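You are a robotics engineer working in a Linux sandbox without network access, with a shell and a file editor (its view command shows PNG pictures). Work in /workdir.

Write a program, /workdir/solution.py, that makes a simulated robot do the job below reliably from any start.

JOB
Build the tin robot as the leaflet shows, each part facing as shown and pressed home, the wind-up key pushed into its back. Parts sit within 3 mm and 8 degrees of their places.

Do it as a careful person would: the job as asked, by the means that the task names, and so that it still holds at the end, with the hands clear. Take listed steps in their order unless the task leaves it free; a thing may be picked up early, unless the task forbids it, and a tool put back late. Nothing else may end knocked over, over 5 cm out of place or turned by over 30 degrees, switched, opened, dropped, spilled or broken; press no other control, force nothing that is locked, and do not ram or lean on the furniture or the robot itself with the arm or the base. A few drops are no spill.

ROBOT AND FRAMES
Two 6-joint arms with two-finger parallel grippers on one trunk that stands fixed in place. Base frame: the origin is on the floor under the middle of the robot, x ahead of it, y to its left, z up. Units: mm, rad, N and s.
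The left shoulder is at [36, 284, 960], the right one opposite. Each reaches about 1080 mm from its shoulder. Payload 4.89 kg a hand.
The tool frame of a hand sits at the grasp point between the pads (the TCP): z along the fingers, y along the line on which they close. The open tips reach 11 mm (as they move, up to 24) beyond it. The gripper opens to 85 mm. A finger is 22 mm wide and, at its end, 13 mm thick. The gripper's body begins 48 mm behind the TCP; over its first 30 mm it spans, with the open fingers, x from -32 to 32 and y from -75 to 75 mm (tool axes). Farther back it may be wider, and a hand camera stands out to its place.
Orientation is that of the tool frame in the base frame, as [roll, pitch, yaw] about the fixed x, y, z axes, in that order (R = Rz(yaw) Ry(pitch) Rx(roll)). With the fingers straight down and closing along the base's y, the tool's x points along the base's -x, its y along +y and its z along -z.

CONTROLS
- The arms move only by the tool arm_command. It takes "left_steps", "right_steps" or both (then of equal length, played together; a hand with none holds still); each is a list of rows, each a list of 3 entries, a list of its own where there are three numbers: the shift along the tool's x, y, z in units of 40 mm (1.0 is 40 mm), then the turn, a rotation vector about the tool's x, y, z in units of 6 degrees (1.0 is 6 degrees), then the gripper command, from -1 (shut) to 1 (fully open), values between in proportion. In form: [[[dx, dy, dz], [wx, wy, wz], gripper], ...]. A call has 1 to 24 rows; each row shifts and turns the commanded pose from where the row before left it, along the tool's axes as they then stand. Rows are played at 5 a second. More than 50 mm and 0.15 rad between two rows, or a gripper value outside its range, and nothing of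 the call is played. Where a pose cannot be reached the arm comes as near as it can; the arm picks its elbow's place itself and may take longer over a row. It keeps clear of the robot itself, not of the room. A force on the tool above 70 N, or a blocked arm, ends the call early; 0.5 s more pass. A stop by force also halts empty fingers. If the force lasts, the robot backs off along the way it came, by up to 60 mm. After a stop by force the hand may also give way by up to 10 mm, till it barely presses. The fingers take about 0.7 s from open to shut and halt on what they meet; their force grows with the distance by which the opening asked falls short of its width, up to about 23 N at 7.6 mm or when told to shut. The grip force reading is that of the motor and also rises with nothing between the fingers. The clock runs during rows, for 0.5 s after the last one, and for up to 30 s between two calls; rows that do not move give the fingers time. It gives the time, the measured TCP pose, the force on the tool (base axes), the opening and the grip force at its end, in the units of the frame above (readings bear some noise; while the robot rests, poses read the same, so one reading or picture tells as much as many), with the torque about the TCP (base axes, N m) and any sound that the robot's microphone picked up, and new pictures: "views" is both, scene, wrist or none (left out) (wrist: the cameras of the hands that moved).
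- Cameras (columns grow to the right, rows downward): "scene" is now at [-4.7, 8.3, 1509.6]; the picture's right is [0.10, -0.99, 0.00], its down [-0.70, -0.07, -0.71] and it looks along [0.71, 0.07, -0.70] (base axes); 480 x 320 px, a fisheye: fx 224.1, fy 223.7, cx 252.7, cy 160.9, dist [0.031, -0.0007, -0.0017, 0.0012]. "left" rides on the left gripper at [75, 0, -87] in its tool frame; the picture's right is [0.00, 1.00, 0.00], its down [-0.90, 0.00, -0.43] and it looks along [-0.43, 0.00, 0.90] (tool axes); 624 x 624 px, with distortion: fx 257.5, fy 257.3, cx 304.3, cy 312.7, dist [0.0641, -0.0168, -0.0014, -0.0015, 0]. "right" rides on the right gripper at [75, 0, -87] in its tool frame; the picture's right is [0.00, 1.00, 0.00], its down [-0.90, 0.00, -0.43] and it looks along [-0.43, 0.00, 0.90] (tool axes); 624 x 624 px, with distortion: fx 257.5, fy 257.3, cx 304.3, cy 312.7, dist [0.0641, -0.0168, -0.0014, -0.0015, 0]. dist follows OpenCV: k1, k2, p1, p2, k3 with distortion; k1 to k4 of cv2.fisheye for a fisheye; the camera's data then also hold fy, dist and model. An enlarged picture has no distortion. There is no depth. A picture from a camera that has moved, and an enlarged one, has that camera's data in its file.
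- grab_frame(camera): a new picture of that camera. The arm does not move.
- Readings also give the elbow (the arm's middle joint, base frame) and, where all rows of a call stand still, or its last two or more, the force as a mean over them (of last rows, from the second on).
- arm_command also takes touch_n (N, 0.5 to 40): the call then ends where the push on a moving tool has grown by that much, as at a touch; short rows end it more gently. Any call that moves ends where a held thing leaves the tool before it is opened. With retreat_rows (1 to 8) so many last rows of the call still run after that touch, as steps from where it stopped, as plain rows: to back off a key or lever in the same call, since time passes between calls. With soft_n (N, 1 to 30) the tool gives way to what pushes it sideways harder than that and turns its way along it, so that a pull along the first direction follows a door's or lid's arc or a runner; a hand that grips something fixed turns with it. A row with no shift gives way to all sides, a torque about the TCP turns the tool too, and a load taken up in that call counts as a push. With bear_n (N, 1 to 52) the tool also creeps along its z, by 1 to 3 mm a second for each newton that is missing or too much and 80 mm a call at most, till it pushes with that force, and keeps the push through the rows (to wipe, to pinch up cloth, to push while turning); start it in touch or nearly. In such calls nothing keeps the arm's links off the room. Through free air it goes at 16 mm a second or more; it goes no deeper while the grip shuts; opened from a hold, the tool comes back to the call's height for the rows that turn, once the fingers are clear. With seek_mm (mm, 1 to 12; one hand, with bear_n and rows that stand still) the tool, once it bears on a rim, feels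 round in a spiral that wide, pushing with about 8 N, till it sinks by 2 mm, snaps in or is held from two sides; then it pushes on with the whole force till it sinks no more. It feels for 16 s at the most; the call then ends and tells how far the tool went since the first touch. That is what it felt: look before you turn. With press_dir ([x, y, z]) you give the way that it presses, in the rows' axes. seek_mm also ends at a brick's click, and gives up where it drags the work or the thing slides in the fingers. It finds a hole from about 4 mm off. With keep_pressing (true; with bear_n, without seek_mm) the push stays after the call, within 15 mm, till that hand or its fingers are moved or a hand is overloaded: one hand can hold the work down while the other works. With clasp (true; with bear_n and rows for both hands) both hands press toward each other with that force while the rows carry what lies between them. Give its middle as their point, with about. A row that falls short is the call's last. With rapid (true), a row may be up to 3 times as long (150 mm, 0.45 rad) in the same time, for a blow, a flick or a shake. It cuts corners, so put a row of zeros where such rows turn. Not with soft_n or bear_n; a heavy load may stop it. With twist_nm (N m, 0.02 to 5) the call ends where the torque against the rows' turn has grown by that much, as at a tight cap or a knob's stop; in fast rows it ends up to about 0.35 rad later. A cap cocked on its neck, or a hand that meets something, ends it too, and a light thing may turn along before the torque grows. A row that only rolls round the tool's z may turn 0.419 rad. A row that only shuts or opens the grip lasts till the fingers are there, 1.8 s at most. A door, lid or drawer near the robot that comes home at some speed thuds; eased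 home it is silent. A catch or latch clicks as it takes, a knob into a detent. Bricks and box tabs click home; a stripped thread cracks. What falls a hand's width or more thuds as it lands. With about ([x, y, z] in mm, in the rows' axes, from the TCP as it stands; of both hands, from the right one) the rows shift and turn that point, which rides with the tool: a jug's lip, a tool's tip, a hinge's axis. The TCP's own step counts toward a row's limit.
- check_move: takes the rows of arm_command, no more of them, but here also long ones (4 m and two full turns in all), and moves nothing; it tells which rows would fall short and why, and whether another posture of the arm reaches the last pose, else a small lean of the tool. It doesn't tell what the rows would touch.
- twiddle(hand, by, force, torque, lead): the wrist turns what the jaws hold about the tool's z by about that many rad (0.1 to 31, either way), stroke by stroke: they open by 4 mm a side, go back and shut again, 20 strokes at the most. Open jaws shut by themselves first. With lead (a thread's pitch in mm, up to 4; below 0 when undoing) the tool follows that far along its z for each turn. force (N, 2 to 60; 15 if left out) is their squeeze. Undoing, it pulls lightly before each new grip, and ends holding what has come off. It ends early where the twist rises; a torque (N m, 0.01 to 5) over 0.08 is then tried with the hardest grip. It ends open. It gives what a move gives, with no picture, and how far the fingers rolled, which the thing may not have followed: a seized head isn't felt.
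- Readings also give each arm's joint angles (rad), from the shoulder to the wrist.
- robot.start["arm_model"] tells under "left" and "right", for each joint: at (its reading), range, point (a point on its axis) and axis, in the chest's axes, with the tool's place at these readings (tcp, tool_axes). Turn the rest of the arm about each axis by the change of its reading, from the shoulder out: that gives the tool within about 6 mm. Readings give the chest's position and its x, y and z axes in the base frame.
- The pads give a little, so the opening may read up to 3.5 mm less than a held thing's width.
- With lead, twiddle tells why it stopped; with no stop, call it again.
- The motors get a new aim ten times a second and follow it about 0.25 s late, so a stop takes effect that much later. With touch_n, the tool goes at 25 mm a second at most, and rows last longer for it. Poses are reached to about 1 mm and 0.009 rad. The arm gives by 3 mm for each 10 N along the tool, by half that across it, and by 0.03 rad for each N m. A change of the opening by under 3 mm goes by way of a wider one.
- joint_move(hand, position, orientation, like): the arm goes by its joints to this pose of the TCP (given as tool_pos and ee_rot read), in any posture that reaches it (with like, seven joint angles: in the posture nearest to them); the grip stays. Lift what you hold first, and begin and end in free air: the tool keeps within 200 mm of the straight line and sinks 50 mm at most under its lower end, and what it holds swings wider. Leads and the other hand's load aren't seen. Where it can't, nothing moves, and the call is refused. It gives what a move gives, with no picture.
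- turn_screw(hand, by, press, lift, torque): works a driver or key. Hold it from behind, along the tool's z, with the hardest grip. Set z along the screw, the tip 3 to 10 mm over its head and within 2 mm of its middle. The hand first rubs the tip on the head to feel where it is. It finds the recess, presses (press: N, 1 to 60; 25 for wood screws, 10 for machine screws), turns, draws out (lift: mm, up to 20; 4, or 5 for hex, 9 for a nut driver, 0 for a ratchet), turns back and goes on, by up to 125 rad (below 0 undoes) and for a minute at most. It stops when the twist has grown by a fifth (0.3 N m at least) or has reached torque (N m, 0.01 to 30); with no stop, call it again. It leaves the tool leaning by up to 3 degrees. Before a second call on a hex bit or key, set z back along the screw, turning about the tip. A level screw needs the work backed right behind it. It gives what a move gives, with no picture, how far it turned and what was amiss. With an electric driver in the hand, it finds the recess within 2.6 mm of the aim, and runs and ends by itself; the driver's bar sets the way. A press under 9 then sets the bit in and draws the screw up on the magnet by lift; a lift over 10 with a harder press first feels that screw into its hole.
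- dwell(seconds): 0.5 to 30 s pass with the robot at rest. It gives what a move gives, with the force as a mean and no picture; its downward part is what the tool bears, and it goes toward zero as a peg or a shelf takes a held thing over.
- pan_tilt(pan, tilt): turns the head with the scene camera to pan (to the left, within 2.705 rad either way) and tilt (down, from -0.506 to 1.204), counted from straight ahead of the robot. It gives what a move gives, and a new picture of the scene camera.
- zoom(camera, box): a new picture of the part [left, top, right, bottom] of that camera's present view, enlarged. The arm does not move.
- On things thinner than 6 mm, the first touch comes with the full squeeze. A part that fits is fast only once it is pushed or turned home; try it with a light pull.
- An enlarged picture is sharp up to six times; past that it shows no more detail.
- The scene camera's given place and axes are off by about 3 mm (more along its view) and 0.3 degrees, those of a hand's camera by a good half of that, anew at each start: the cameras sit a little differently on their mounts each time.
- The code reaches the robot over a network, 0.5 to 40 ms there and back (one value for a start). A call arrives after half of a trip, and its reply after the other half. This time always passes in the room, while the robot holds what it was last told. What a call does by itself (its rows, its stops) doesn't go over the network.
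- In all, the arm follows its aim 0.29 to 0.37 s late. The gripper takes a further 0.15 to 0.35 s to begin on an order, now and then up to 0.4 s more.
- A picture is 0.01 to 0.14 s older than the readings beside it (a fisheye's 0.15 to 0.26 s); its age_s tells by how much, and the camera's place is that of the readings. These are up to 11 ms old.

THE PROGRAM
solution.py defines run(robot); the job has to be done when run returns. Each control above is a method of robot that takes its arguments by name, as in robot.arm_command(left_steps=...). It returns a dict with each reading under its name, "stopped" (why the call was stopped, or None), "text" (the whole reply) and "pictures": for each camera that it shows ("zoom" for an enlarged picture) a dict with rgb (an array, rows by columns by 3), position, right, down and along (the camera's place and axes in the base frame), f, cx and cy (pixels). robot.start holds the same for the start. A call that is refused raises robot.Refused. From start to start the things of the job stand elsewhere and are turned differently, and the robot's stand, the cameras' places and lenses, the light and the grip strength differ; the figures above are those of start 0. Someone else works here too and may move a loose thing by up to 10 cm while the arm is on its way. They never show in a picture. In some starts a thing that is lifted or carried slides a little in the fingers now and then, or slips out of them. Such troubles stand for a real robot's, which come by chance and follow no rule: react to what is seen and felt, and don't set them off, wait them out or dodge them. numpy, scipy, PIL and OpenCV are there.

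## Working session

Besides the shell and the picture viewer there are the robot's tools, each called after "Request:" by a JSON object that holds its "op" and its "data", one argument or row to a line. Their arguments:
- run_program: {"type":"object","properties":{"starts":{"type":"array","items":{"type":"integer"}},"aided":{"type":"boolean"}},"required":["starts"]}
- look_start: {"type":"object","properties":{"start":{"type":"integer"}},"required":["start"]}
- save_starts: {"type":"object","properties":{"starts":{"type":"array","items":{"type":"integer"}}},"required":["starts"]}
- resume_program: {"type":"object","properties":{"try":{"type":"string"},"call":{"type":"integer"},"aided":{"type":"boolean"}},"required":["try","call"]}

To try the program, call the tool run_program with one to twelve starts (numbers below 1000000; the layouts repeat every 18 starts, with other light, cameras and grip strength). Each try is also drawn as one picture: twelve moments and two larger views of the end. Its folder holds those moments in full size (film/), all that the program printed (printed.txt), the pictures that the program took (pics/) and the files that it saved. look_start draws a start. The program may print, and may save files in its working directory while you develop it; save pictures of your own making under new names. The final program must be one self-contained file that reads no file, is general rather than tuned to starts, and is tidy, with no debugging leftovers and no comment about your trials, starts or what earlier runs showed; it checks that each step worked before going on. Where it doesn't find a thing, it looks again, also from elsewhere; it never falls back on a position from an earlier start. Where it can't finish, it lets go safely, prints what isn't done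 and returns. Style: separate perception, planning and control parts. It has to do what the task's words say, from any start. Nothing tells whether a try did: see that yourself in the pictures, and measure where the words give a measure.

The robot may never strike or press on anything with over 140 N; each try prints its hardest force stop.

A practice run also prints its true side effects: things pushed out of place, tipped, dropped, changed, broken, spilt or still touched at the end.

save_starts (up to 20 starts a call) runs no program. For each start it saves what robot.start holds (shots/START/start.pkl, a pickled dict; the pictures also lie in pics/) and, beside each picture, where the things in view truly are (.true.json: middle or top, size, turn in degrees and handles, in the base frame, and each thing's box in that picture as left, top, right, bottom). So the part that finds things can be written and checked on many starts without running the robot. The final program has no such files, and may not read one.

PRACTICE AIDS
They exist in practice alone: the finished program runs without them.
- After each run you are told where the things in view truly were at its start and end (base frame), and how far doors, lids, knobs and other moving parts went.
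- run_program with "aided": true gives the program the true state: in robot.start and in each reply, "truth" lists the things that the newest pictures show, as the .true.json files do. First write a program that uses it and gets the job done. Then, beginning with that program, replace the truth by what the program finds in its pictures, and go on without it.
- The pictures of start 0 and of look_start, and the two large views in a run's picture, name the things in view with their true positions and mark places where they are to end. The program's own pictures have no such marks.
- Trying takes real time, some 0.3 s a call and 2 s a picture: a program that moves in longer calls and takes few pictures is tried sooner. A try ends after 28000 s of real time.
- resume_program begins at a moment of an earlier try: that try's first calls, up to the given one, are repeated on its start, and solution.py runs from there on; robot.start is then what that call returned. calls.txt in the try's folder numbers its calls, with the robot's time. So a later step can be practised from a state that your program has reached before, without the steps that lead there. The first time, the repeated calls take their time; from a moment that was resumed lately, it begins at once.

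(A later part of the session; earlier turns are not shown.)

```bash
cd /workdir; grep -h -o "heard: [a-z, ]*" runs/0[23]*/trace.txt | sort | uniq -c; grep -n "pop" runs/0*/trace.txt runs/01*/printed.txt | cut -c1-220; sed -n 283,304p runs/033_start16/trace.txt | cut -c1-200
```

```text
    170 heard: snap 
      1 heard: snap, pop 
     37 heard: thud 
      3 heard: thud, thud 
runs/033_start16/trace.txt:305:[925 c381]    > r {'soft_n': 30, 'touch_n': 3} [0.1 0.2 0.7] w 27.8 z 913.2 heard: snap, pop | stopped in row 10 (right hand): the force on the t 
runs/016_start0/printed.txt:1:[472.7] shut left [806.1 -44.6 898.9] F[-4.2  0.4 18. ] w50.4 g22.5 heard: pop
[857 c349]    > l {'soft_n': 30, 'touch_n': 3} [ 0.7 -0.2 -0.9] w 10.1 z 923.6 heard: snap | stopped in row 12 (left hand): the force on the to 
[860 c349]   insert True [-0.2  0.1  0.8] r[ 0.2  0.1 -0.2]
[863 c352]   fit shortfalls [116] toy 0.39/1410 [-0.3  0.8  0.5] r[ 0.1 -0.1  0. ]
[863 c352]   fit shortfalls [116] yoke 0.60/507 [-0.3  0.5 -1.4] r[-0.   0.  -0.3]
[863 c352]   short [0.1]
[863 c352] == state 11 arm call 352 cpu 233
[870 c355]   fit take [117] arm 0.52/377 [-0.6 -0.3 -0. ] r[-0.   0.   0.2]
[876 c357]    shut 27.9
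[876 c357]   took arm 769.8,210.6,45 left w 27.9 (27.8) tilt 0 [-0.1  0.   1.1] r[0. 0. 0.]
[886 c362]   fit line_up [118, 119] toy 0.47/1419 [ 1.7 -0.9  0.6] r[ 0.1  0.  -0.4] | arm 0.49/616 [-0.2 -0.  -0.2] r[ 0.1  0.2 -0.3]
[886 c362]   fit line_up [118, 119] arm 0.49/615 [-0. -0.  0.] r[-0.  0. -0.]
[888 c364]    > l {'soft_n': 30, 'touch_n': 3} [-0.6 -0.1  1. ] w 27.9 z 913.4 heard: snap | stopped in row 10 (left hand): the force on the to 
[891 c364]   insert True [-0.3 -0.   0.3] r[0.  0.2 0.1]
[894 c367]   fit shortfalls [120] toy 0.45/855 [-1.2  0.5  0.7] r[-0.   0.2 -0.1]
[894 c367]   fit shortfalls [120] arm 0.57/308 [ 0.2 -0.1 -1.3] r[-0.1  0.6  0. ]
[894 c367]   short [0.2]
[894 c367] == state 12 arm call 367 cpu 236
[902 c371]   fit take [121] arm 0.54/377 [ 0.1 -0.  -0. ] r[0.  0.  0.1]
[908 c373]    shut 27.8
[908 c373]   took arm 646.0,-441.6,41 right w 27.8 (27.8) tilt 0 [-0.2  0.   1.2] r[0. 0. 0.]
[922 c379]   fit line_up [122, 123] toy 0.40/1223 [-0.   0.   0.4] r[ 0.  -0.1  0.4] | arm 0.50/613 [ 0.1 -0.2 -0.5] r[ 0.  -0.5  0.2]
[922 c379]   fit line_up [122, 123] arm 0.50/611 [-0.1  0.1  0.1] r[0.1 0.2 0.1]
```

```bash
cd /workdir; ls; wc -l src/*; cat build.sh
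```

```text
__pycache__
build.sh
dev
pics
runs
shots
solution.py
src
start0
truth.py
   382 src/a_shapes.py
   222 src/b_fit.py
   303 src/c_find.py
   184 src/d_plan.py
   305 src/e_grasp.py
   161 src/f_control.py
   614 src/g_job.py
  2171 total
#!/bin/bash
# build.sh [dev [python lines]]: concatenates src into solution.py, with "dev" also the tracing harness
cd /workdir; cat src/[a-z]_*.py > dev/core.py; cp dev/core.py solution.py
if [ "$1" = dev ]; then cat dev/trace.py >> solution.py; shift; for l in "$@"; do if [ -f "$l" ]; then cat "$l"; else echo "$l"; fi; done >> solution.py; fi
python3 -m py_compile solution.py
```

```bash
cd /workdir; cat src/g_job.py | sed -n 1,420p
```

```text
# ---------------------------------------------------------------------- job

TILES = ((675, 410), (950, 410), (950, 140), (675, 140))
CAMERA_SLACK = (2.0, 2.0, 3.0, 0.006, 0.006, 0.006, 0.003)
CAMERA_DRIFT = (0.3, 0.3, 0.3, 0.002, 0.002, 0.002, 1e-4)
TOY_SLACK = (2, 2, 0.2, 2e-3, 2e-3, 0.04)
HELD_SLACK = (0.7, 0.5, 0.8, 0.008, 0.015, 0.015)
SLID_SLACK = (3, 0.5, 4, 0.01, 0.12, 0.02)
SEATED_SLACK = (0.4, 0.4, 0.4, 0.03, 0.03, 0.04)
PART_SEEN, TOY_SEEN, PART_KNOWN = 0.3, 0.24, 0.17
SIDE_YAWS = ((2.3, 1.9, 1.5), (0.8, 1.2, 0.3), (-0.8, -1.2, -0.3), (-2.3, -1.9, -1.5))
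HOVER = 14.0
PATIENCE = 8


def overlook(point):
    """A tool pose from which the camera sees the table far around a point."""
    eye = (viewpoint(np.asarray(point, float), 0, np.radians(70), 400) @ CAMERA_IN_TOOL)[:3, 3]
    tool = tool_at((0, 0, 0), 0, np.radians(20))
    return shift(*eye - apply(tool, CAMERA_IN_TOOL[:3, 3])) @ tool


def around(point, radius):
    """A test of whether points lie within a distance of this one, seen from above."""
    return lambda points: norm((points - point)[..., :2], axis=-1) < radius


class Traveller:
    """Gets the hands about, clear of the things and of each other."""

    def __init__(self, robot):
        self.body = Body(robot)
        self.hands = self.body.hands
        self.world = None

    def obstacles(self):
        return Boxes.join([self.world.obstacles(), OVER_PARTS])

    def route(self, hand, start, goal):
        """A free path, slower and over open table with a load; or None."""
        bulk = hand.other.bulk
        obstacles = Boxes.join([self.obstacles(), bulk])
        if (clearance(hand.name, goal, hand.carried, bulk) or 0) <= 8:
            return None
        pace, lanes = (25, self.world.lanes(start, goal, hand.load)) if hand.load else (45, ())
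        return find_route(hand.name, start, goal, hand.carried, obstacles, pace, lanes)

    def travel(self, hand, goal, lift=False):
        """Go to a pose above the loose parts, if asked after rising straight up; returns whether there was a way."""
        rise = between(hand.tool, LIFT @ hand.tool, 25) if lift else []
        path = self.route(hand, rise[-1] if lift else hand.tool, goal)
        if path and hand.play(rise + rise[-1:] + path + [goal] * 2):
            raise Trouble(f'the {hand.name} hand was stopped on its way')
        return bool(path)

    def go(self, hand, goal, lift=False):
        """Travel, with the other hand making way if need be."""
        if not (self.travel(hand, goal, lift) or self.park(hand.other) and self.travel(hand, goal, lift)):
            raise Trouble(f'the {hand.name} hand has no free way')

    def park(self, hand):
        goal = tool_at((560, hand.sign * 520, 1020))
        return np.abs(goal - hand.tool)[:3, 3].max() < 20 or self.travel(hand, goal)

    def can_stand(self, hand, tool):
        """Whether an empty hand has room to open at a pose, the other hand aside."""
        boxes = Boxes.join([hand.carried, hand_boxes(OPEN)])
        return strain(hand.name, tool) is not None and clearance(hand.name, tool, boxes, self.obstacles()) > 20

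    def headroom(self, hand, tool):
        """How far above a pose the hand is clear of the toy and of whatever may stand on the table."""
        obstacles = Boxes.join([boxes_of(self.world.toy), OVER_PARTS])
        return next((z for z in range(0, 240, 4) if hand.carried.at(shift(z=z) @ tool).gap(obstacles) > 13.5), 0)

    def take_stand(self, hands, target, angles, distance, blockers):
        """Stand one of the hands where it sees a point, from the first of the angles (yaw, elevation) that serves."""
        ring, options = lathe([(12, 4)], target, sides=8), []
        for rank, ((yaw, elevation), hand) in enumerate(itertools.product(angles, hands)):
            pose = viewpoint(target, yaw, elevation, distance)
            if self.can_stand(hand, pose):
                eye = (pose @ CAMERA_IN_TOOL)[:3, 3]
                hidden = sum(t.shape.hides(apply(inv(t.pose), ring), apply(inv(t.pose), eye)).sum() for t in blockers)
                options.append((rank / len(hands) + 2 * hidden, hand, pose))
        for _, hand, pose in sorted(options, key=lambda option: option[0]):
            if np.abs(pose - hand.tool)[:3, 3].max() < 15 or self.travel(hand, pose) or \
                    len(hands) > 1 and self.park(hand.other) and self.travel(hand, pose):
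                hand.fingers(OPEN)
                return hand
        return None

    def nearest_first(self, point):
        return sorted(self.hands.values(), key=lambda hand: -hand.sign * point[1])


class Observer(Traveller):
    """Takes pictures from fitting places and keeps the world up to date with them."""

    surveyed = False

    def wide_views(self):
        """Pictures of the whole table, taken with both hands."""
        if self.world:
            for hand in self.hands.values():
                self.go(hand, overlook((TILES[0][0], hand.sign * TILES[0][1], TABLE_Z)))
                hand.fingers(OPEN)
        views = []
        for x, y in TILES:
            points = {name: (x, hand.sign * y, TABLE_Z) for name, hand in self.hands.items()}
            self.body.together({name: overlook(point) for name, point in points.items()})
            views += [self.hands[name].look(point, 205) for name, point in points.items()]
        return views

    def close_view(self, thing, yaws, radius):
        """A list with a close picture of a loose part, taken toward one of the yaws; empty if no hand gets there."""
        angles = itertools.product(yaws, (0.7, 0.95))
        hand = self.take_stand(self.nearest_first(thing.middle), thing.middle, angles, 220, self.world.others(thing))
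        return [hand.look(thing.middle, radius)] if hand else []

    def look_around(self):
        """Find everything anew; what is missing is sought from other sides as well."""
        views = self.wide_views()
        if not self.surveyed:
            self.survey(views)
        self.update(views)
        for contest in (False, True, False):
            self.search(views, contest)
        for (x, y), side in itertools.product(TILES[::-1], SIDES):
            point, aside = np.array([x, side * y, TABLE_Z]), np.random.default_rng().choice(SIDES)
            angles = itertools.product((aside, -aside, aside / 2), (1.0, 0.8))
            if self.world.missing and (hand := self.take_stand(self.nearest_first(point), point, angles, 400, ())):
                self.search([hand.look(point, 190)])

    def survey(self, views):
        """Find the parts, correct both cameras on them, and tell fronts from backs."""
        self.world = world = World(Room(views))
        world.loose += find_parts(views, PARTS, world.room.holds)
        self.calibrate(views)
        self.calibrate(views + [view for hand in self.hands.values() for view in self.circle(hand)])
        for thing in world.loose:
            self.tell_front(thing)
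        self.surveyed = True

    def calibrate(self, views):
        """Fit the loose parts and both cameras' errors together."""
        groups = [on_its_rest(thing, 5, 0.1) for thing in self.world.loose]
        fit(groups, views, camera_slack=CAMERA_SLACK, reach=4.0, gap=2.0)
        for view in views:
            self.hands[view.camera].error = view.error

    def circle(self, hand):
        """Close pictures of one large part from several sides, or of another if that one is gone."""
        def stands(thing):
            poses = [viewpoint(thing.middle, yaw, elevation, distance) for yaw, elevation, distance in
                     ((np.pi / 2, 0.95, 190), (0, 0.7, 200), (-np.pi / 2, 0.95, 190), (np.pi, 1.15, 250))]
            poses = [pose for pose in poses if self.can_stand(hand, pose)]
            return sorted(poses, key=lambda pose: solve_arm(hand.name, pose)[0][5])

        views, large = [], [thing for thing in self.world.loose if thing.kind not in ROUND]
        large.sort(key=lambda thing: -len(stands(thing)) - thing.shape.radius / 50 - hand.sign * thing.middle[1] / 400)
        for target in large[:3]:
            for pose in stands(target):
                self.go(hand, pose)
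                view = hand.look(target.middle, 100)
                if polish(Thing(target.kind, target.pose), [view], self.world.others(target)) < 0.45:
                    break
                views.append(view)
            else:
                break
        return views

    def tell_front(self, thing):
        """Look squarely at a part that is nearly alike in front and behind; returns whether no doubt is left."""
        if thing.kind not in BADGES or thing.front_known or not thing.upright:
            return True
        others, ways = self.world.others(thing), (thing, turned_round(thing))
        for asides in ((0.2, -0.2), (0.7, -0.7), (1.1, -1.1)):
            yaws = [yaw_of(thing.pose) - side * np.pi / 2 + aside for aside in asides for side in SIDES]
            for view in self.close_view(thing, yaws, 2 * thing.shape.radius):
                for way in ways:
                    polish(way, [view], others)
                lead = badge_evidence(ways[0], view, others) - badge_evidence(ways[1], view, others)
                if abs(lead) > DECISIVE:
                    thing.pose, thing.front_known = ways[int(lead < 0)].pose, True
                    return True
        return False

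    def update(self, views):
        """Measure the toy again, and forget the loose parts that are no longer in their places."""
        def tried(stand):
            toy = Group(toy_at(stand, len(world.toy)), (6, 6, 0.01, 1e-4, 1e-4, 0.1))
            seek(toy, views, world.loose)
            fit([toy], views, world.loose, reach=0.9, gap=2.0)
            return toy.share, toy.things

        world = self.world
        world.hunches.clear()
        if len(world.toy) == 1:
            world.loose.append(world.toy.pop())
        if world.toy:
            fits = [tried(on_table(*world.stand[:2, 3], yaw_of(world.stand)))]
            if fits[0][0] < PART_SEEN:
                seeds = [p for view in views for p in proposals(view, ['feet'], around(world.stand[:3, 3], 160))]
                seeds.sort(key=lambda seed: -seed[0])
                fits += [tried(feet.pose @ turn(z=flip)) for _, feet in seeds[:5] for flip in (0, np.pi)]
            world.toy = max(fits, key=lambda found: found[0])[1]
        world.loose = [thing for thing in world.loose if polish(thing, views, world.others(thing)) > 0.55]

    def search(self, views, contest=False):
        """Look for the missing parts, if asked also where loose ones are believed to be."""
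        world = self.world
        known = world.toy + world.hunches + ([] if contest else world.loose)
        for find in find_parts(views, world.missing.elements(), world.room.holds, known, toppled=True):
            self.examine(find)

    def examine(self, find):
        """Make out from all round what lies where a part seems to be, and how it lies."""
        world = self.world
        world.loose = [thing for thing in world.loose if not overlaps(find, [thing])]
        close = [view for yaws in SIDE_YAWS for view in self.close_view(find, yaws, max(75, 2 * find.shape.radius))]
        thing, sureness = identify(close, sorted(world.missing), around(find.middle, 55), world.things)
        if sureness > PART_KNOWN and lies_within(thing, world.room.holds):
            world.loose.append(thing)
            self.tell_front(thing)
        else:
            world.hunches.append(find)

    def sight(self, hand, thing):
        """Measure a part on the table from close by; one that is not there is forgotten."""
        view, group = hand.look(thing.middle, thing.shape.radius + 18), on_its_rest(thing, 2.0, 0.05)
        seek(group, [view], self.world.things, 600)
        fit([group], [view], self.world.things, reach=0.5)
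        if group.share < PART_SEEN:
            self.world.loose.remove(thing)
            raise Trouble(f'the {thing.kind} is not where it should be')

    def watch(self, hand, step):
        """Stand a free hand where its camera sees a step's seat from the side."""
        seat = (self.world.stand @ withdrawn(step, step.depth))[:3, 3]
        azimuths = (100, 85, 70) if step.kind == 'key' else (45, 60, 30, 75)
        angles = np.radians(list(itertools.product(azimuths, (20, 32)))) * (-hand.sign, 1)
        self.take_stand([hand], seat, angles, 290, self.world.loose)

    def toy_group(self, step):
        """The toy, set level about a step's seat, as a group that may have slid, most of all along a sideways push."""
        world, seat = self.world, step.seat[:3, 3]
        stand = on_table(*apply(world.stand, seat)[:2], yaw_of(world.stand)) @ shift(-seat[0], -seat[1])
        world.toy = toy_at(stand, len(world.toy))
        return Group(world.toy, np.add(TOY_SLACK, (0, 2 * step.side[1], 0, 0, 0, 0)), stand)

    def line_up(self, hand, step):
        """Measure the toy and a hand's load with both cameras."""
        load, toy = hand.load, self.toy_group(step)
        load.pose = hand.tool @ hand.hold
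        point = ((self.world.stand @ withdrawn(step, step.depth - 10))[:3, 3] + load.middle) / 2
        radius = max(60, norm(load.middle - point) + load.shape.radius + 8)
        views = [each.look(point, radius) for each in (hand, hand.other)]
        blockers, part = self.world.things + [load], Group([load], HELD_SLACK, hand.tool)
        seek(toy, views, blockers, 600)
        seek(part, views, blockers, 600)
        fit([toy, part], views, blockers, CAMERA_DRIFT, reach=0.9)
        slid = Group([Thing(load.kind, load.pose)], SLID_SLACK, hand.tool @ shift(z=fingertip(hand.width) - 8))
        seek(slid, views, self.world.things)
        fit([slid], views, self.world.things, reach=0.9)
        if slid.share > part.share + 0.05:
            part, load.pose = slid, slid.things[0].pose
        if toy.share < TOY_SEEN or part.share < PART_SEEN:
            raise Trouble(f'the toy or the held {load.kind} is not as expected')
        hand.hold = inv(hand.tool) @ load.pose
        if faces_away(load, views, self.world.things):
            load.front_known = False
            raise Trouble(f'the held {load.kind} faces the wrong way')

    def shortfalls(self, views, indices):
        """How far these parts of the toy are short of their seats; None for one that is not seen."""
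        world, toy, results = self.world, self.toy_group(STEPS[indices[0]]), []
        seek(toy, views, world.things, 600)
        fit([toy], views, world.things, reach=0.9, gap=1.5)
        for step, thing in ((STEPS[k], world.toy[k]) for k in indices):
            copy = Thing(thing.kind, world.stand @ withdrawn(step, 1.5))
            slack = np.add(SEATED_SLACK, (*np.multiply(step.side, 3), 0, 0, 0))
            part = Group([copy], slack, shift(*copy.middle) @ turn(z=yaw_of(world.stand)))
            seek(part, views, world.others(thing), 900)
            fit([part], views, world.others(thing), reach=0.9)
            way = (copy.middle - thing.middle) @ world.stand[:3, :3]
            results.append(way @ step.side if part.share >= PART_SEEN else None)
        return results

    def inspect(self, watcher):
        """How far the toy's newest part is short of its seat, or None; in doubt the other hand looks as well."""
        index, views = len(self.world.toy) - 1, []
        for hand in (watcher, watcher.other):
            self.watch(hand, STEPS[index])
            thing = self.world.toy[index]
            views.append(hand.look(thing.middle, max(60, thing.shape.radius + 20)))
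            short, = self.shortfalls(views, [index])
            if short is not None and short < 1.5:
                break
        return short


class Handler(Observer):
    """Takes parts from the table and sets them down."""

    def take(self, thing, grasp):
        """Measure a part from above and shut the fingers on it; returns the hand."""
        hand = self.hands[grasp.hand]
        thing.pose, hand.asked = grasp.pose, grasp.opening
        self.go(hand, LIFT @ thing.pose @ grasp.grip)
        self.sight(hand, thing)
        tool = thing.pose @ grasp.grip
        if hand.glide((shift(z=LIFT[2, 3] - 8) @ tool, 12), (tool, 5), touch_n=6):
            raise Trouble(f'something is in the way of the {thing.kind}')
        hand.settle(tool, 0.8)
        self.world.loose.remove(thing)
        for width in (grasp.width - 10, 0) if grasp.width > 30 else (0,):
            hand.fingers(width)
            if not -3.5 < hand.width - grasp.width < 2.5:
                hand.fingers(grasp.opening)
                self.world.misses.append(grasp.grip)
                raise Trouble(f'the fingers did not find the {thing.kind}')
        missed = (inv(hand.tool) @ tool)[:3, 3]
        hand.load, hand.grasp, hand.hold = thing, grasp, shift(missed[0], 0, missed[2]) @ inv(grasp.grip)
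        return hand

    def put_down(self, hand, pose, lift=True):
        """Lower the load to a pose on the table and let go; returns False if something else is there."""
        thing, tool = hand.load, pose @ inv(hand.hold)
        self.go(hand, LIFT @ tool, lift)
        legs = ((LIFT[2, 3] - 8, 12), (8, 5), (-30, 2))
        hand.glide(*((shift(z=z) @ tool, pace) for z, pace in legs), touch_n=3)
        if hand.tool[2, 3] > tool[2, 3] + 14:
            hand.glide((LIFT @ tool, 20))
            return False
        thing.pose = shift(*(hand.tool - tool)[:2, 3]) @ pose
        hand.let_go(hand.grasp.opening, LIFT[2, 3])
        if thing.resting:
            self.world.loose.append(thing)
            self.sight(hand, thing)
        else:
            self.look_around()
        return True

    def move(self, thing, grasp, pose):
        """Take a part and set it down at a pose; one that was righted is examined again."""
        toppled = not thing.upright
        if not self.put_down(self.take(thing, grasp), pose):
            raise Trouble(f'something stands where the {thing.kind} was to go')
        if toppled and thing.upright and thing in self.world.loose:
            self.examine(thing)

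    def nudge(self, thing):
        """Push a part that cannot be taken, or made out, a little aside, and look how it lies then."""
        plan = self.world.plan_nudge(thing)
        if not plan:
            raise Trouble(f'there is no way to get at the {thing.kind}')
        name, start, end = plan
        hand = self.hands[name]
        hand.fingers(0)
        self.go(hand, LIFT @ start)
        if not hand.glide((shift(z=LIFT[2, 3] - 8) @ start, 12), (start, 5), touch_n=4):
            hand.glide((end, 5), touch_n=8)
        hand.rise(LIFT[2, 3])
        self.world.loose = [other for other in self.world.loose if other is not thing]
        self.look_around()

    def set_free(self, hand):
        """Get a hand that met trouble up into free air, and empty."""
        if height := self.headroom(hand, hand.tool):
            hand.rise(height)
        if not hand.load:
            return
        hand.load.pose, blocked = hand.tool @ hand.hold, []
        spots = self.world.free_spots(hand.load, laid(hand.load.kind, hand.grasp.pose))
        for pose in itertools.chain.from_iterable(spots):
            room = access(hand.name, pose @ inv(hand.hold), hand.grasp.opening, self.world.obstacles())
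            if room > 6 and all(norm((pose - other)[:2, 3]) > 90 for other in blocked):
                if self.put_down(hand, pose, lift=False):
                    return
                blocked.append(pose)
        hand.glide((shift(z=TABLE_Z - hand.tool[2, 3]) @ hand.tool, 5), touch_n=3)
        hand.let_go(hand.grasp.opening, LIFT[2, 3])

    def clear_site(self):
        for thing in self.world.in_the_way():
            if plan := self.world.plan_betterment(thing):
                self.move(*plan)


class Builder(Handler):
    """Carries out the steps in their order, checking each."""

    def __init__(self, robot):
        super().__init__(robot)
        self.doubts = set()

    def loose(self, kind):
        """The loose parts of a kind, upright ones first; with none, something that may be one is nudged."""
        for hunch in [hunch for hunch in self.world.hunches if hunch.kind == kind][:1]:
            if not any(thing.kind == kind for thing in self.world.loose):
                self.nudge(hunch)
        parts = [thing for thing in self.world.loose if thing.kind == kind]
        if not parts:
            raise Trouble(f'the {kind} is not to be seen')
        return sorted(parts, key=lambda thing: not thing.upright)

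    def make_handier(self, thing):
        if plan := self.world.plan_betterment(thing):
            self.move(*plan)
        else:
            self.nudge(thing)

    def lay_foundation(self):
        """Stand the foot unit on the site, facing the robot."""
        world = self.world
        for _ in range(5):
            feet, = self.loose('feet')
            off = inv(world.site) @ feet.pose
            if norm(off[:3, 3]) < 10 and norm(rotvec(off)) < 0.1:
```

```bash
cd /workdir; cat src/g_job.py | sed -n 420,620p; cat src/f_control.py
```

```text
            if norm(off[:3, 3]) < 10 and norm(rotvec(off)) < 0.1:
                world.loose.remove(feet)
                world.toy.append(feet)
                return
            askew = [world.site @ turn(z=yaw) for yaw in YAWS[1:]]
            if plan := world.plan_move(feet, np.eye(4), [[world.site], askew]):
                self.move(feet, *plan)
            else:
                self.make_handier(feet)
        raise Trouble('the foot unit cannot be brought to the site')

    def fetch(self, step):
        """Take a part for a step, first standing it up or moving it to a better place if need be."""
        for _ in range(5):
            parts = self.loose(step.kind)
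            options = [(cost, thing, grasp) for thing in parts if self.tell_front(thing)
                       for cost, grasp in self.world.fitting_grasps(thing, step)]
            if options:
                _, thing, grasp = min(options, key=lambda option: option[0])
                self.watch(self.hands[grasp.hand].other, step)
                return self.take(thing, grasp)
            self.make_handier(parts[0])
        raise Trouble(f'the {step.kind} cannot be gripped for fitting')

    def aim(self, hand, step, distance):
        """The tool pose that holds the load so far short of its seat; a panel keeps off the chest till it is low."""
        off = shift(y=-4) if step.kind == 'panel' and distance > step.depth + 8 else np.eye(4)
        return self.world.stand @ off @ withdrawn(step, distance) @ inv(hand.hold)

    def short(self, hand, step):
        """How far a hand's load is short of its seat."""
        return (inv(self.world.stand) @ hand.tool @ hand.hold - step.seat)[:3, 3] @ step.side

    def present(self, hand, step):
        """Bring the load to just before its seat."""
        hover = self.aim(hand, step, step.depth + HOVER)
        height = self.headroom(hand, hover) if step.side[2] else 0
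        self.go(hand, shift(z=height) @ hover, lift=True)
        if height:
            hand.glide((shift(z=height - 4) @ hover, 12), (hover, 5), touch_n=4)
        self.watch(hand.other, step)

    def lower_in(self, hand, step):
        """Ease the load down into its seat, nudging it past a rim; returns whether it is well in."""
        enough = min(step.depth - 3, 9) if step.catch else 4
        for _ in range(3):
            stages = ((step.depth - 3, 1.5), (2.5, 4), (-0.7, 1.5))
            hand.glide(*((self.aim(hand, step, distance), pace) for distance, pace in stages
                         if distance < self.short(hand, step) - 0.5), touch_n=3)
            before = self.short(hand, step)
            if before > enough:
                hand.bear(6)
            if not enough < self.short(hand, step) < before - 2:
                break
        return self.short(hand, step) <= enough

    def slide_in(self, hand, step):
        """Push the load in from the side, looking between stages as the toy may slide; returns whether it is home."""
        for distance in (step.depth / 2, -1, -1):
            hand.glide((self.aim(hand, step, distance), 2), touch_n=3)
            self.line_up(hand, step)
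            if not 1.2 < self.short(hand, step) < step.depth - 14:
                break
        return self.short(hand, step) < 2.2

    def insert(self, hand, step):
        """Line the load up and put it in, or else draw it back; returns whether it is in."""
        done = False
        try:
            self.line_up(hand, step)
            hand.settle(self.aim(hand, step, step.depth + 3))
            done = self.lower_in(hand, step) if step.side[2] else self.slide_in(hand, step)
        finally:
            way = step.depth + HOVER - self.short(hand, step)
            if not done and hand.load and way > 2:
                hand.glide((shift(*self.world.stand[:3, :3] @ step.side * way) @ hand.tool, 6))
        return done

    def fit_part(self, step):
        """Fetch a part, put it in and press it home; returns the hand, now empty."""
        hand = self.fetch(step)
        self.present(hand, step)
        self.body.sounds.clear()
        if not any(self.insert(hand, step) for _ in range(3)):
            raise Trouble(f'the {step.kind} does not go in')
        for force in (7, 12, 15):
            if force <= step.catch and 'snap' not in self.body.sounds:
                hand.bear(force)
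        self.world.toy = toy_at(self.world.stand, len(self.world.toy) + 1)
        hand.let_go(hand.grasp.width + 12, 50)
        return hand

    def push(self, step, force):
        """Press a part of the toy down with the fingertips; returns the hand."""
        grip = GRIPS[step.kind]
        width = grip.width - 14 if grip.width > 20 else 0
        top = self.world.stand @ step.seat @ shift(grip.x, grip.y, SHAPES[step.kind].high[2] + fingertip(width))
        options = [(hand, top @ across(grip.axis, flip)) for hand in self.hands.values() for flip in (0, np.pi)]
        hand, tool = min(options, key=lambda option: strain(option[0].name, option[1]) or np.inf)
        hand.asked = width
        height = max(self.headroom(hand, tool), 28)
        self.go(hand, shift(z=height) @ tool)
        hand.glide((shift(z=height - 4) @ tool, 12), (shift(z=10) @ tool, 4), (shift(z=-12) @ tool, 2), touch_n=3)
        hand.bear(force)
        hand.glide((shift(z=height) @ tool, 12))
        return hand

    def secure(self, hand, step):
        """See that the toy's newest part is home, pushing it if need be; returns whether it is, or None if unseen."""
        forces = [0.7 * step.catch, step.catch] if step.catch else [6] * step.side[2]
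        while (short := self.inspect(hand.other)) is not None:
            home = short < 2 and ('snap' in self.body.sounds or not step.catch)
            if home or not forces:
                return home
            hand = self.push(step, forces.pop(0))
        return None

    def do_step(self):
        """Add the leaflet's next part to the toy, and see that it sits."""
        world, index = self.world, len(self.world.toy)
        step, home = STEPS[index], None
        if step.kind in world.missing:
            # A part that slipped may have fallen into its seat.
            world.toy = toy_at(world.stand, index + 1)
            home = self.secure(self.nearest_first((world.stand @ step.seat)[:3, 3])[0], step)
            del world.toy[index + (home is not None):]
        if home is None:
            home = self.secure(self.fit_part(step), step)
        if home is None:
            del world.toy[index:]
            self.look_around()
            if step.kind not in world.missing or len(world.toy) < index:
                raise Trouble(f'the {step.kind} did not stay in its seat')
            world.toy = toy_at(world.stand, index + 1)
        if not home:
            self.doubts.add(index)
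        if 'pop' in self.body.sounds:
            for central in [s for s in STEPS[:index + 1] if s.catch and s.seat[0, 3] == 0][-1:]:
                self.push(central, 20)

    def review(self):
        """Look at the finished toy from both sides, and note what stands out of its seat or faces the wrong way."""
        middle, views = apply(self.world.stand, (0, 0, 120)), []
        for hand, azimuths in zip(self.hands.values(), ((-40, -55), (95, 80))):
            if self.take_stand([hand], middle, np.radians(list(itertools.product(azimuths, (20, 32)))), 340, ()):
                views.append(hand.look(middle, 135))
        indices = [k for k in range(1, len(STEPS)) if PARTS[k] not in ('motor', 'collar')]
        for k, short in zip(indices, self.shortfalls(views, indices)):
            thing = self.world.toy[k]
            if (short or 0) > 3 or faces_away(thing, views, self.world.others(thing)):
                self.doubts.add(k)

    def work(self, mistrust):
        """Build on from whatever state things are in; with mistrust, the next part is made out anew."""
        if self.world:
            for hand in self.hands.values():
                self.set_free(hand)
            if mistrust:
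                self.world.loose = [thing for thing in self.world.loose if thing.kind not in PARTS[self.built:][:1]]
        self.look_around()
        if self.world.site is None:
            self.world.choose_site()
        self.clear_site()
        if not self.world.toy:
            self.lay_foundation()
        while len(self.world.toy) < len(STEPS):
            self.do_step()
        self.review()

    @property
    def built(self):
        return len(self.world.toy) if self.world else 0

    def build(self):
        """Work till the toy is done, or till trouble has come too often at one step; then withdraw and report."""
        troubles = collections.Counter()
        try:
            while troubles[self.built] < PATIENCE:
                try:
                    self.work(mistrust=troubles[self.built] > 1)
                    break
                except (Trouble, ValueError) as trouble:
                    print(f'Trouble: {trouble}.')
                    troubles[self.built] += 1
        finally:
            hands = self.hands.values() if self.world else ()
            for action, hand in itertools.product((self.set_free, self.park), hands):
                with contextlib.suppress(Trouble):
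                    action(hand)
            print(f'Not fitted: {", ".join(PARTS[self.built:]) or "nothing"}.')
            print(f'Fitted, but in doubt: {", ".join(PARTS[k] for k in sorted(self.doubts)) or "nothing"}.')


def run(robot):
    Builder(robot).build()


# ------------------------------------------------------------------ control

class Trouble(Exception):
    """A step did not go as planned."""


class Hand:
    """One arm with its gripper and camera. Its load, if any, has the pose hold in the tool frame."""

    def __init__(self, body, name):
        self.body, self.name, self.sign = body, name, 1 if name == 'left' else -1
        self.lens = body.robot.start['pictures'][name]
        self.error, self.offset, self.looks = np.zeros(7), np.zeros(3), 0
        self.asked = OPEN
        self.load = self.hold = self.grasp = None

    def reading(self, name):
        return self.body.state[f'{self.name}_{name}']

    @property
    def other(self):
        return self.body.hands[HANDS[self.name == HANDS[0]]]

    @property
    def tool(self):
        """The tool's pose as read, brought in line with the camera's."""
        pose = shift(*self.offset + self.reading('tool_pos'))
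        pose[:3, :3] = Rotation.from_euler('xyz', self.reading('ee_rot')).as_matrix()
        return pose

    @property
    def width(self):
        return self.reading('grip_width')

    @property
    def carried(self):
        """Boxes round the hand and its load, in the tool frame."""
        if self.load:
            return Boxes.join([hand_boxes(round(self.width)), PART_BOXES[self.load.kind].at(self.hold)])
        return Boxes.join([hand_boxes(round(self.width)), hand_boxes(round(self.asked))])

    @property
    def bulk(self):
        """Ample boxes round the forearm, the hand and its load."""
        solved = solve_arm(self.name, self.tool)
        boxes = Boxes.join([self.carried.at(self.tool), *(solved[1:] if solved else ())])
        return Boxes(boxes.centres, boxes.axes, boxes.halves + 14)

    def check_load(self):
        """Notice a load that has left the fingers, or that hangs in them by a thinner place."""
        load = self.load
        if load and self.width < self.grasp.width - 5:
            top = apply(self.hold, load.shape.points)[:, 2].min()
            self.hold = shift(z=max(fingertip(self.width) - 3 - top, 0)) @ self.hold
            self.load, self.grasp = load if self.width > 1.5 else None, self.grasp._replace(width=self.width)
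            raise Trouble(f'the {load.kind} slipped')

    def rows(self, path):
        """The rows of an arm command that lead through these poses."""
        rows, before, gripper = [], self.tool, 2 * self.asked / OPEN - 1
        for pose in path:
            step = inv(before) @ pose
            rows.append([(step[:3, 3] / 40).tolist(), (rotvec(step) / np.radians(6)).tolist(), gripper])
            before = pose
        return rows

    def play(self, path, **options):
        """Follow a path; returns why the arm stopped early, or None."""
        while path:
            stopped = self.body.command({self.name: self.rows(path[:24])}, **options)
            if stopped:
                return stopped
            path = path[24:] and between(self.tool, path[24]) + path[25:]
        return None

    def glide(self, *legs, **options):
        """Go straight and compliantly along legs, each a pose and the mm a row."""
        path = [self.tool]
        for pose, step in legs:
            path += between(path[-1], pose, step)
        return self.play(path[1:], soft_n=30, **options)

    def rise(self, height):
        self.glide((shift(z=height) @ self.tool, 20))

    def settle(self, target, within=0.45):
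        """Correct the tool's pose till it reads as the target."""
        for _ in range(3):
            off = inv(target) @ self.tool
            if norm(off[:2, 3]) < within and abs(off[2, 3]) < 2 * within and norm(rotvec(off)) < 0.01:
                break
            self.glide((target, 12))

    def fingers(self, width):
        self.asked = float(np.clip(width, 0, OPEN))
        if abs(self.width - self.asked) > 1:
            self.play([self.tool] * 2)

    def let_go(self, width, height):
        """Open the fingers so wide, and rise clear of the load."""
        self.load = None
        self.fingers(width)
        self.rise(height)

    def bear(self, force, rows=5, **options):
        """Press along the tool's z."""
        self.play([self.tool] * rows, bear_n=force, **options)

    def look(self, point, radius):
        """An enlarged picture of the ball around a point."""
        local = apply(inv(self.tool @ CAMERA_IN_TOOL), point)
        flat = local[:2] / max(local[2], 20)
        k1, k2 = self.lens['dist'][:2]
        spread = min(flat @ flat, 2.0)
        bent = flat * (1 + k1 * spread + k2 * spread ** 2)
        size = len(self.lens['rgb'])
        half = int(np.clip(radius / max(local[2], 20) * self.lens['f'] * np.sqrt(1 + spread), size / 12, size / 2 - 1))
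        pixel = bent * self.lens['f'] + (self.lens['cx'], self.lens['cy'])
        u, v = np.clip(pixel, half, size - half).astype(int).tolist()
        reply = self.body.call('zoom', camera=self.name, box=[u - half, v - half, u + half, v + half])
        picture = reply['pictures']['zoom']
        self.looks += 1
        self.offset = self.offset + (picture['position'] - (self.tool @ CAMERA_IN_TOOL)[:3, 3]) / self.looks
        hands = [(hand.name, hand.tool, hand.width) for hand in self.body.hands.values()]
        return View(picture, self.name, self.error, hands)


class Body:
    """The robot with its latest readings and the sounds that it has heard."""

    def __init__(self, robot):
        self.robot, self.state, self.sounds = robot, robot.start, set()
        self.hands = {name: Hand(self, name) for name in HANDS}

    def call(self, control, **arguments):
        """Use one of the robot's controls, and note what was heard."""
        try:
            reply = getattr(self.robot, control)(**arguments)
        except self.robot.Refused as refusal:
            raise Trouble(f'a call was refused: {refusal}') from refusal
        self.sounds.update(re.findall(r'\w+', ' '.join(re.findall(r'heard:(.*)', reply['text']))))
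        return reply

    def command(self, rows, **options):
        """Play rows for one or both hands; returns why the arms stopped early, or None."""
        self.state = self.call('arm_command', **{name + '_steps': r for name, r in rows.items()}, **options)
        for hand in self.hands.values():
            hand.check_load()
        return self.state['stopped']

    def together(self, goals):
        """Move both hands straight to their goals through open air."""
        paths = {name: between(self.hands[name].tool, goal) for name, goal in goals.items()}
        count = max(map(len, paths.values())) + 2
        for first in range(0, count, 24):
            rows = {name: self.hands[name].rows((path + path[-1:] * count)[first:min(first + 24, count)])
                    for name, path in paths.items()}
            if self.command(rows):
                raise Trouble('an arm was stopped in open air')
```

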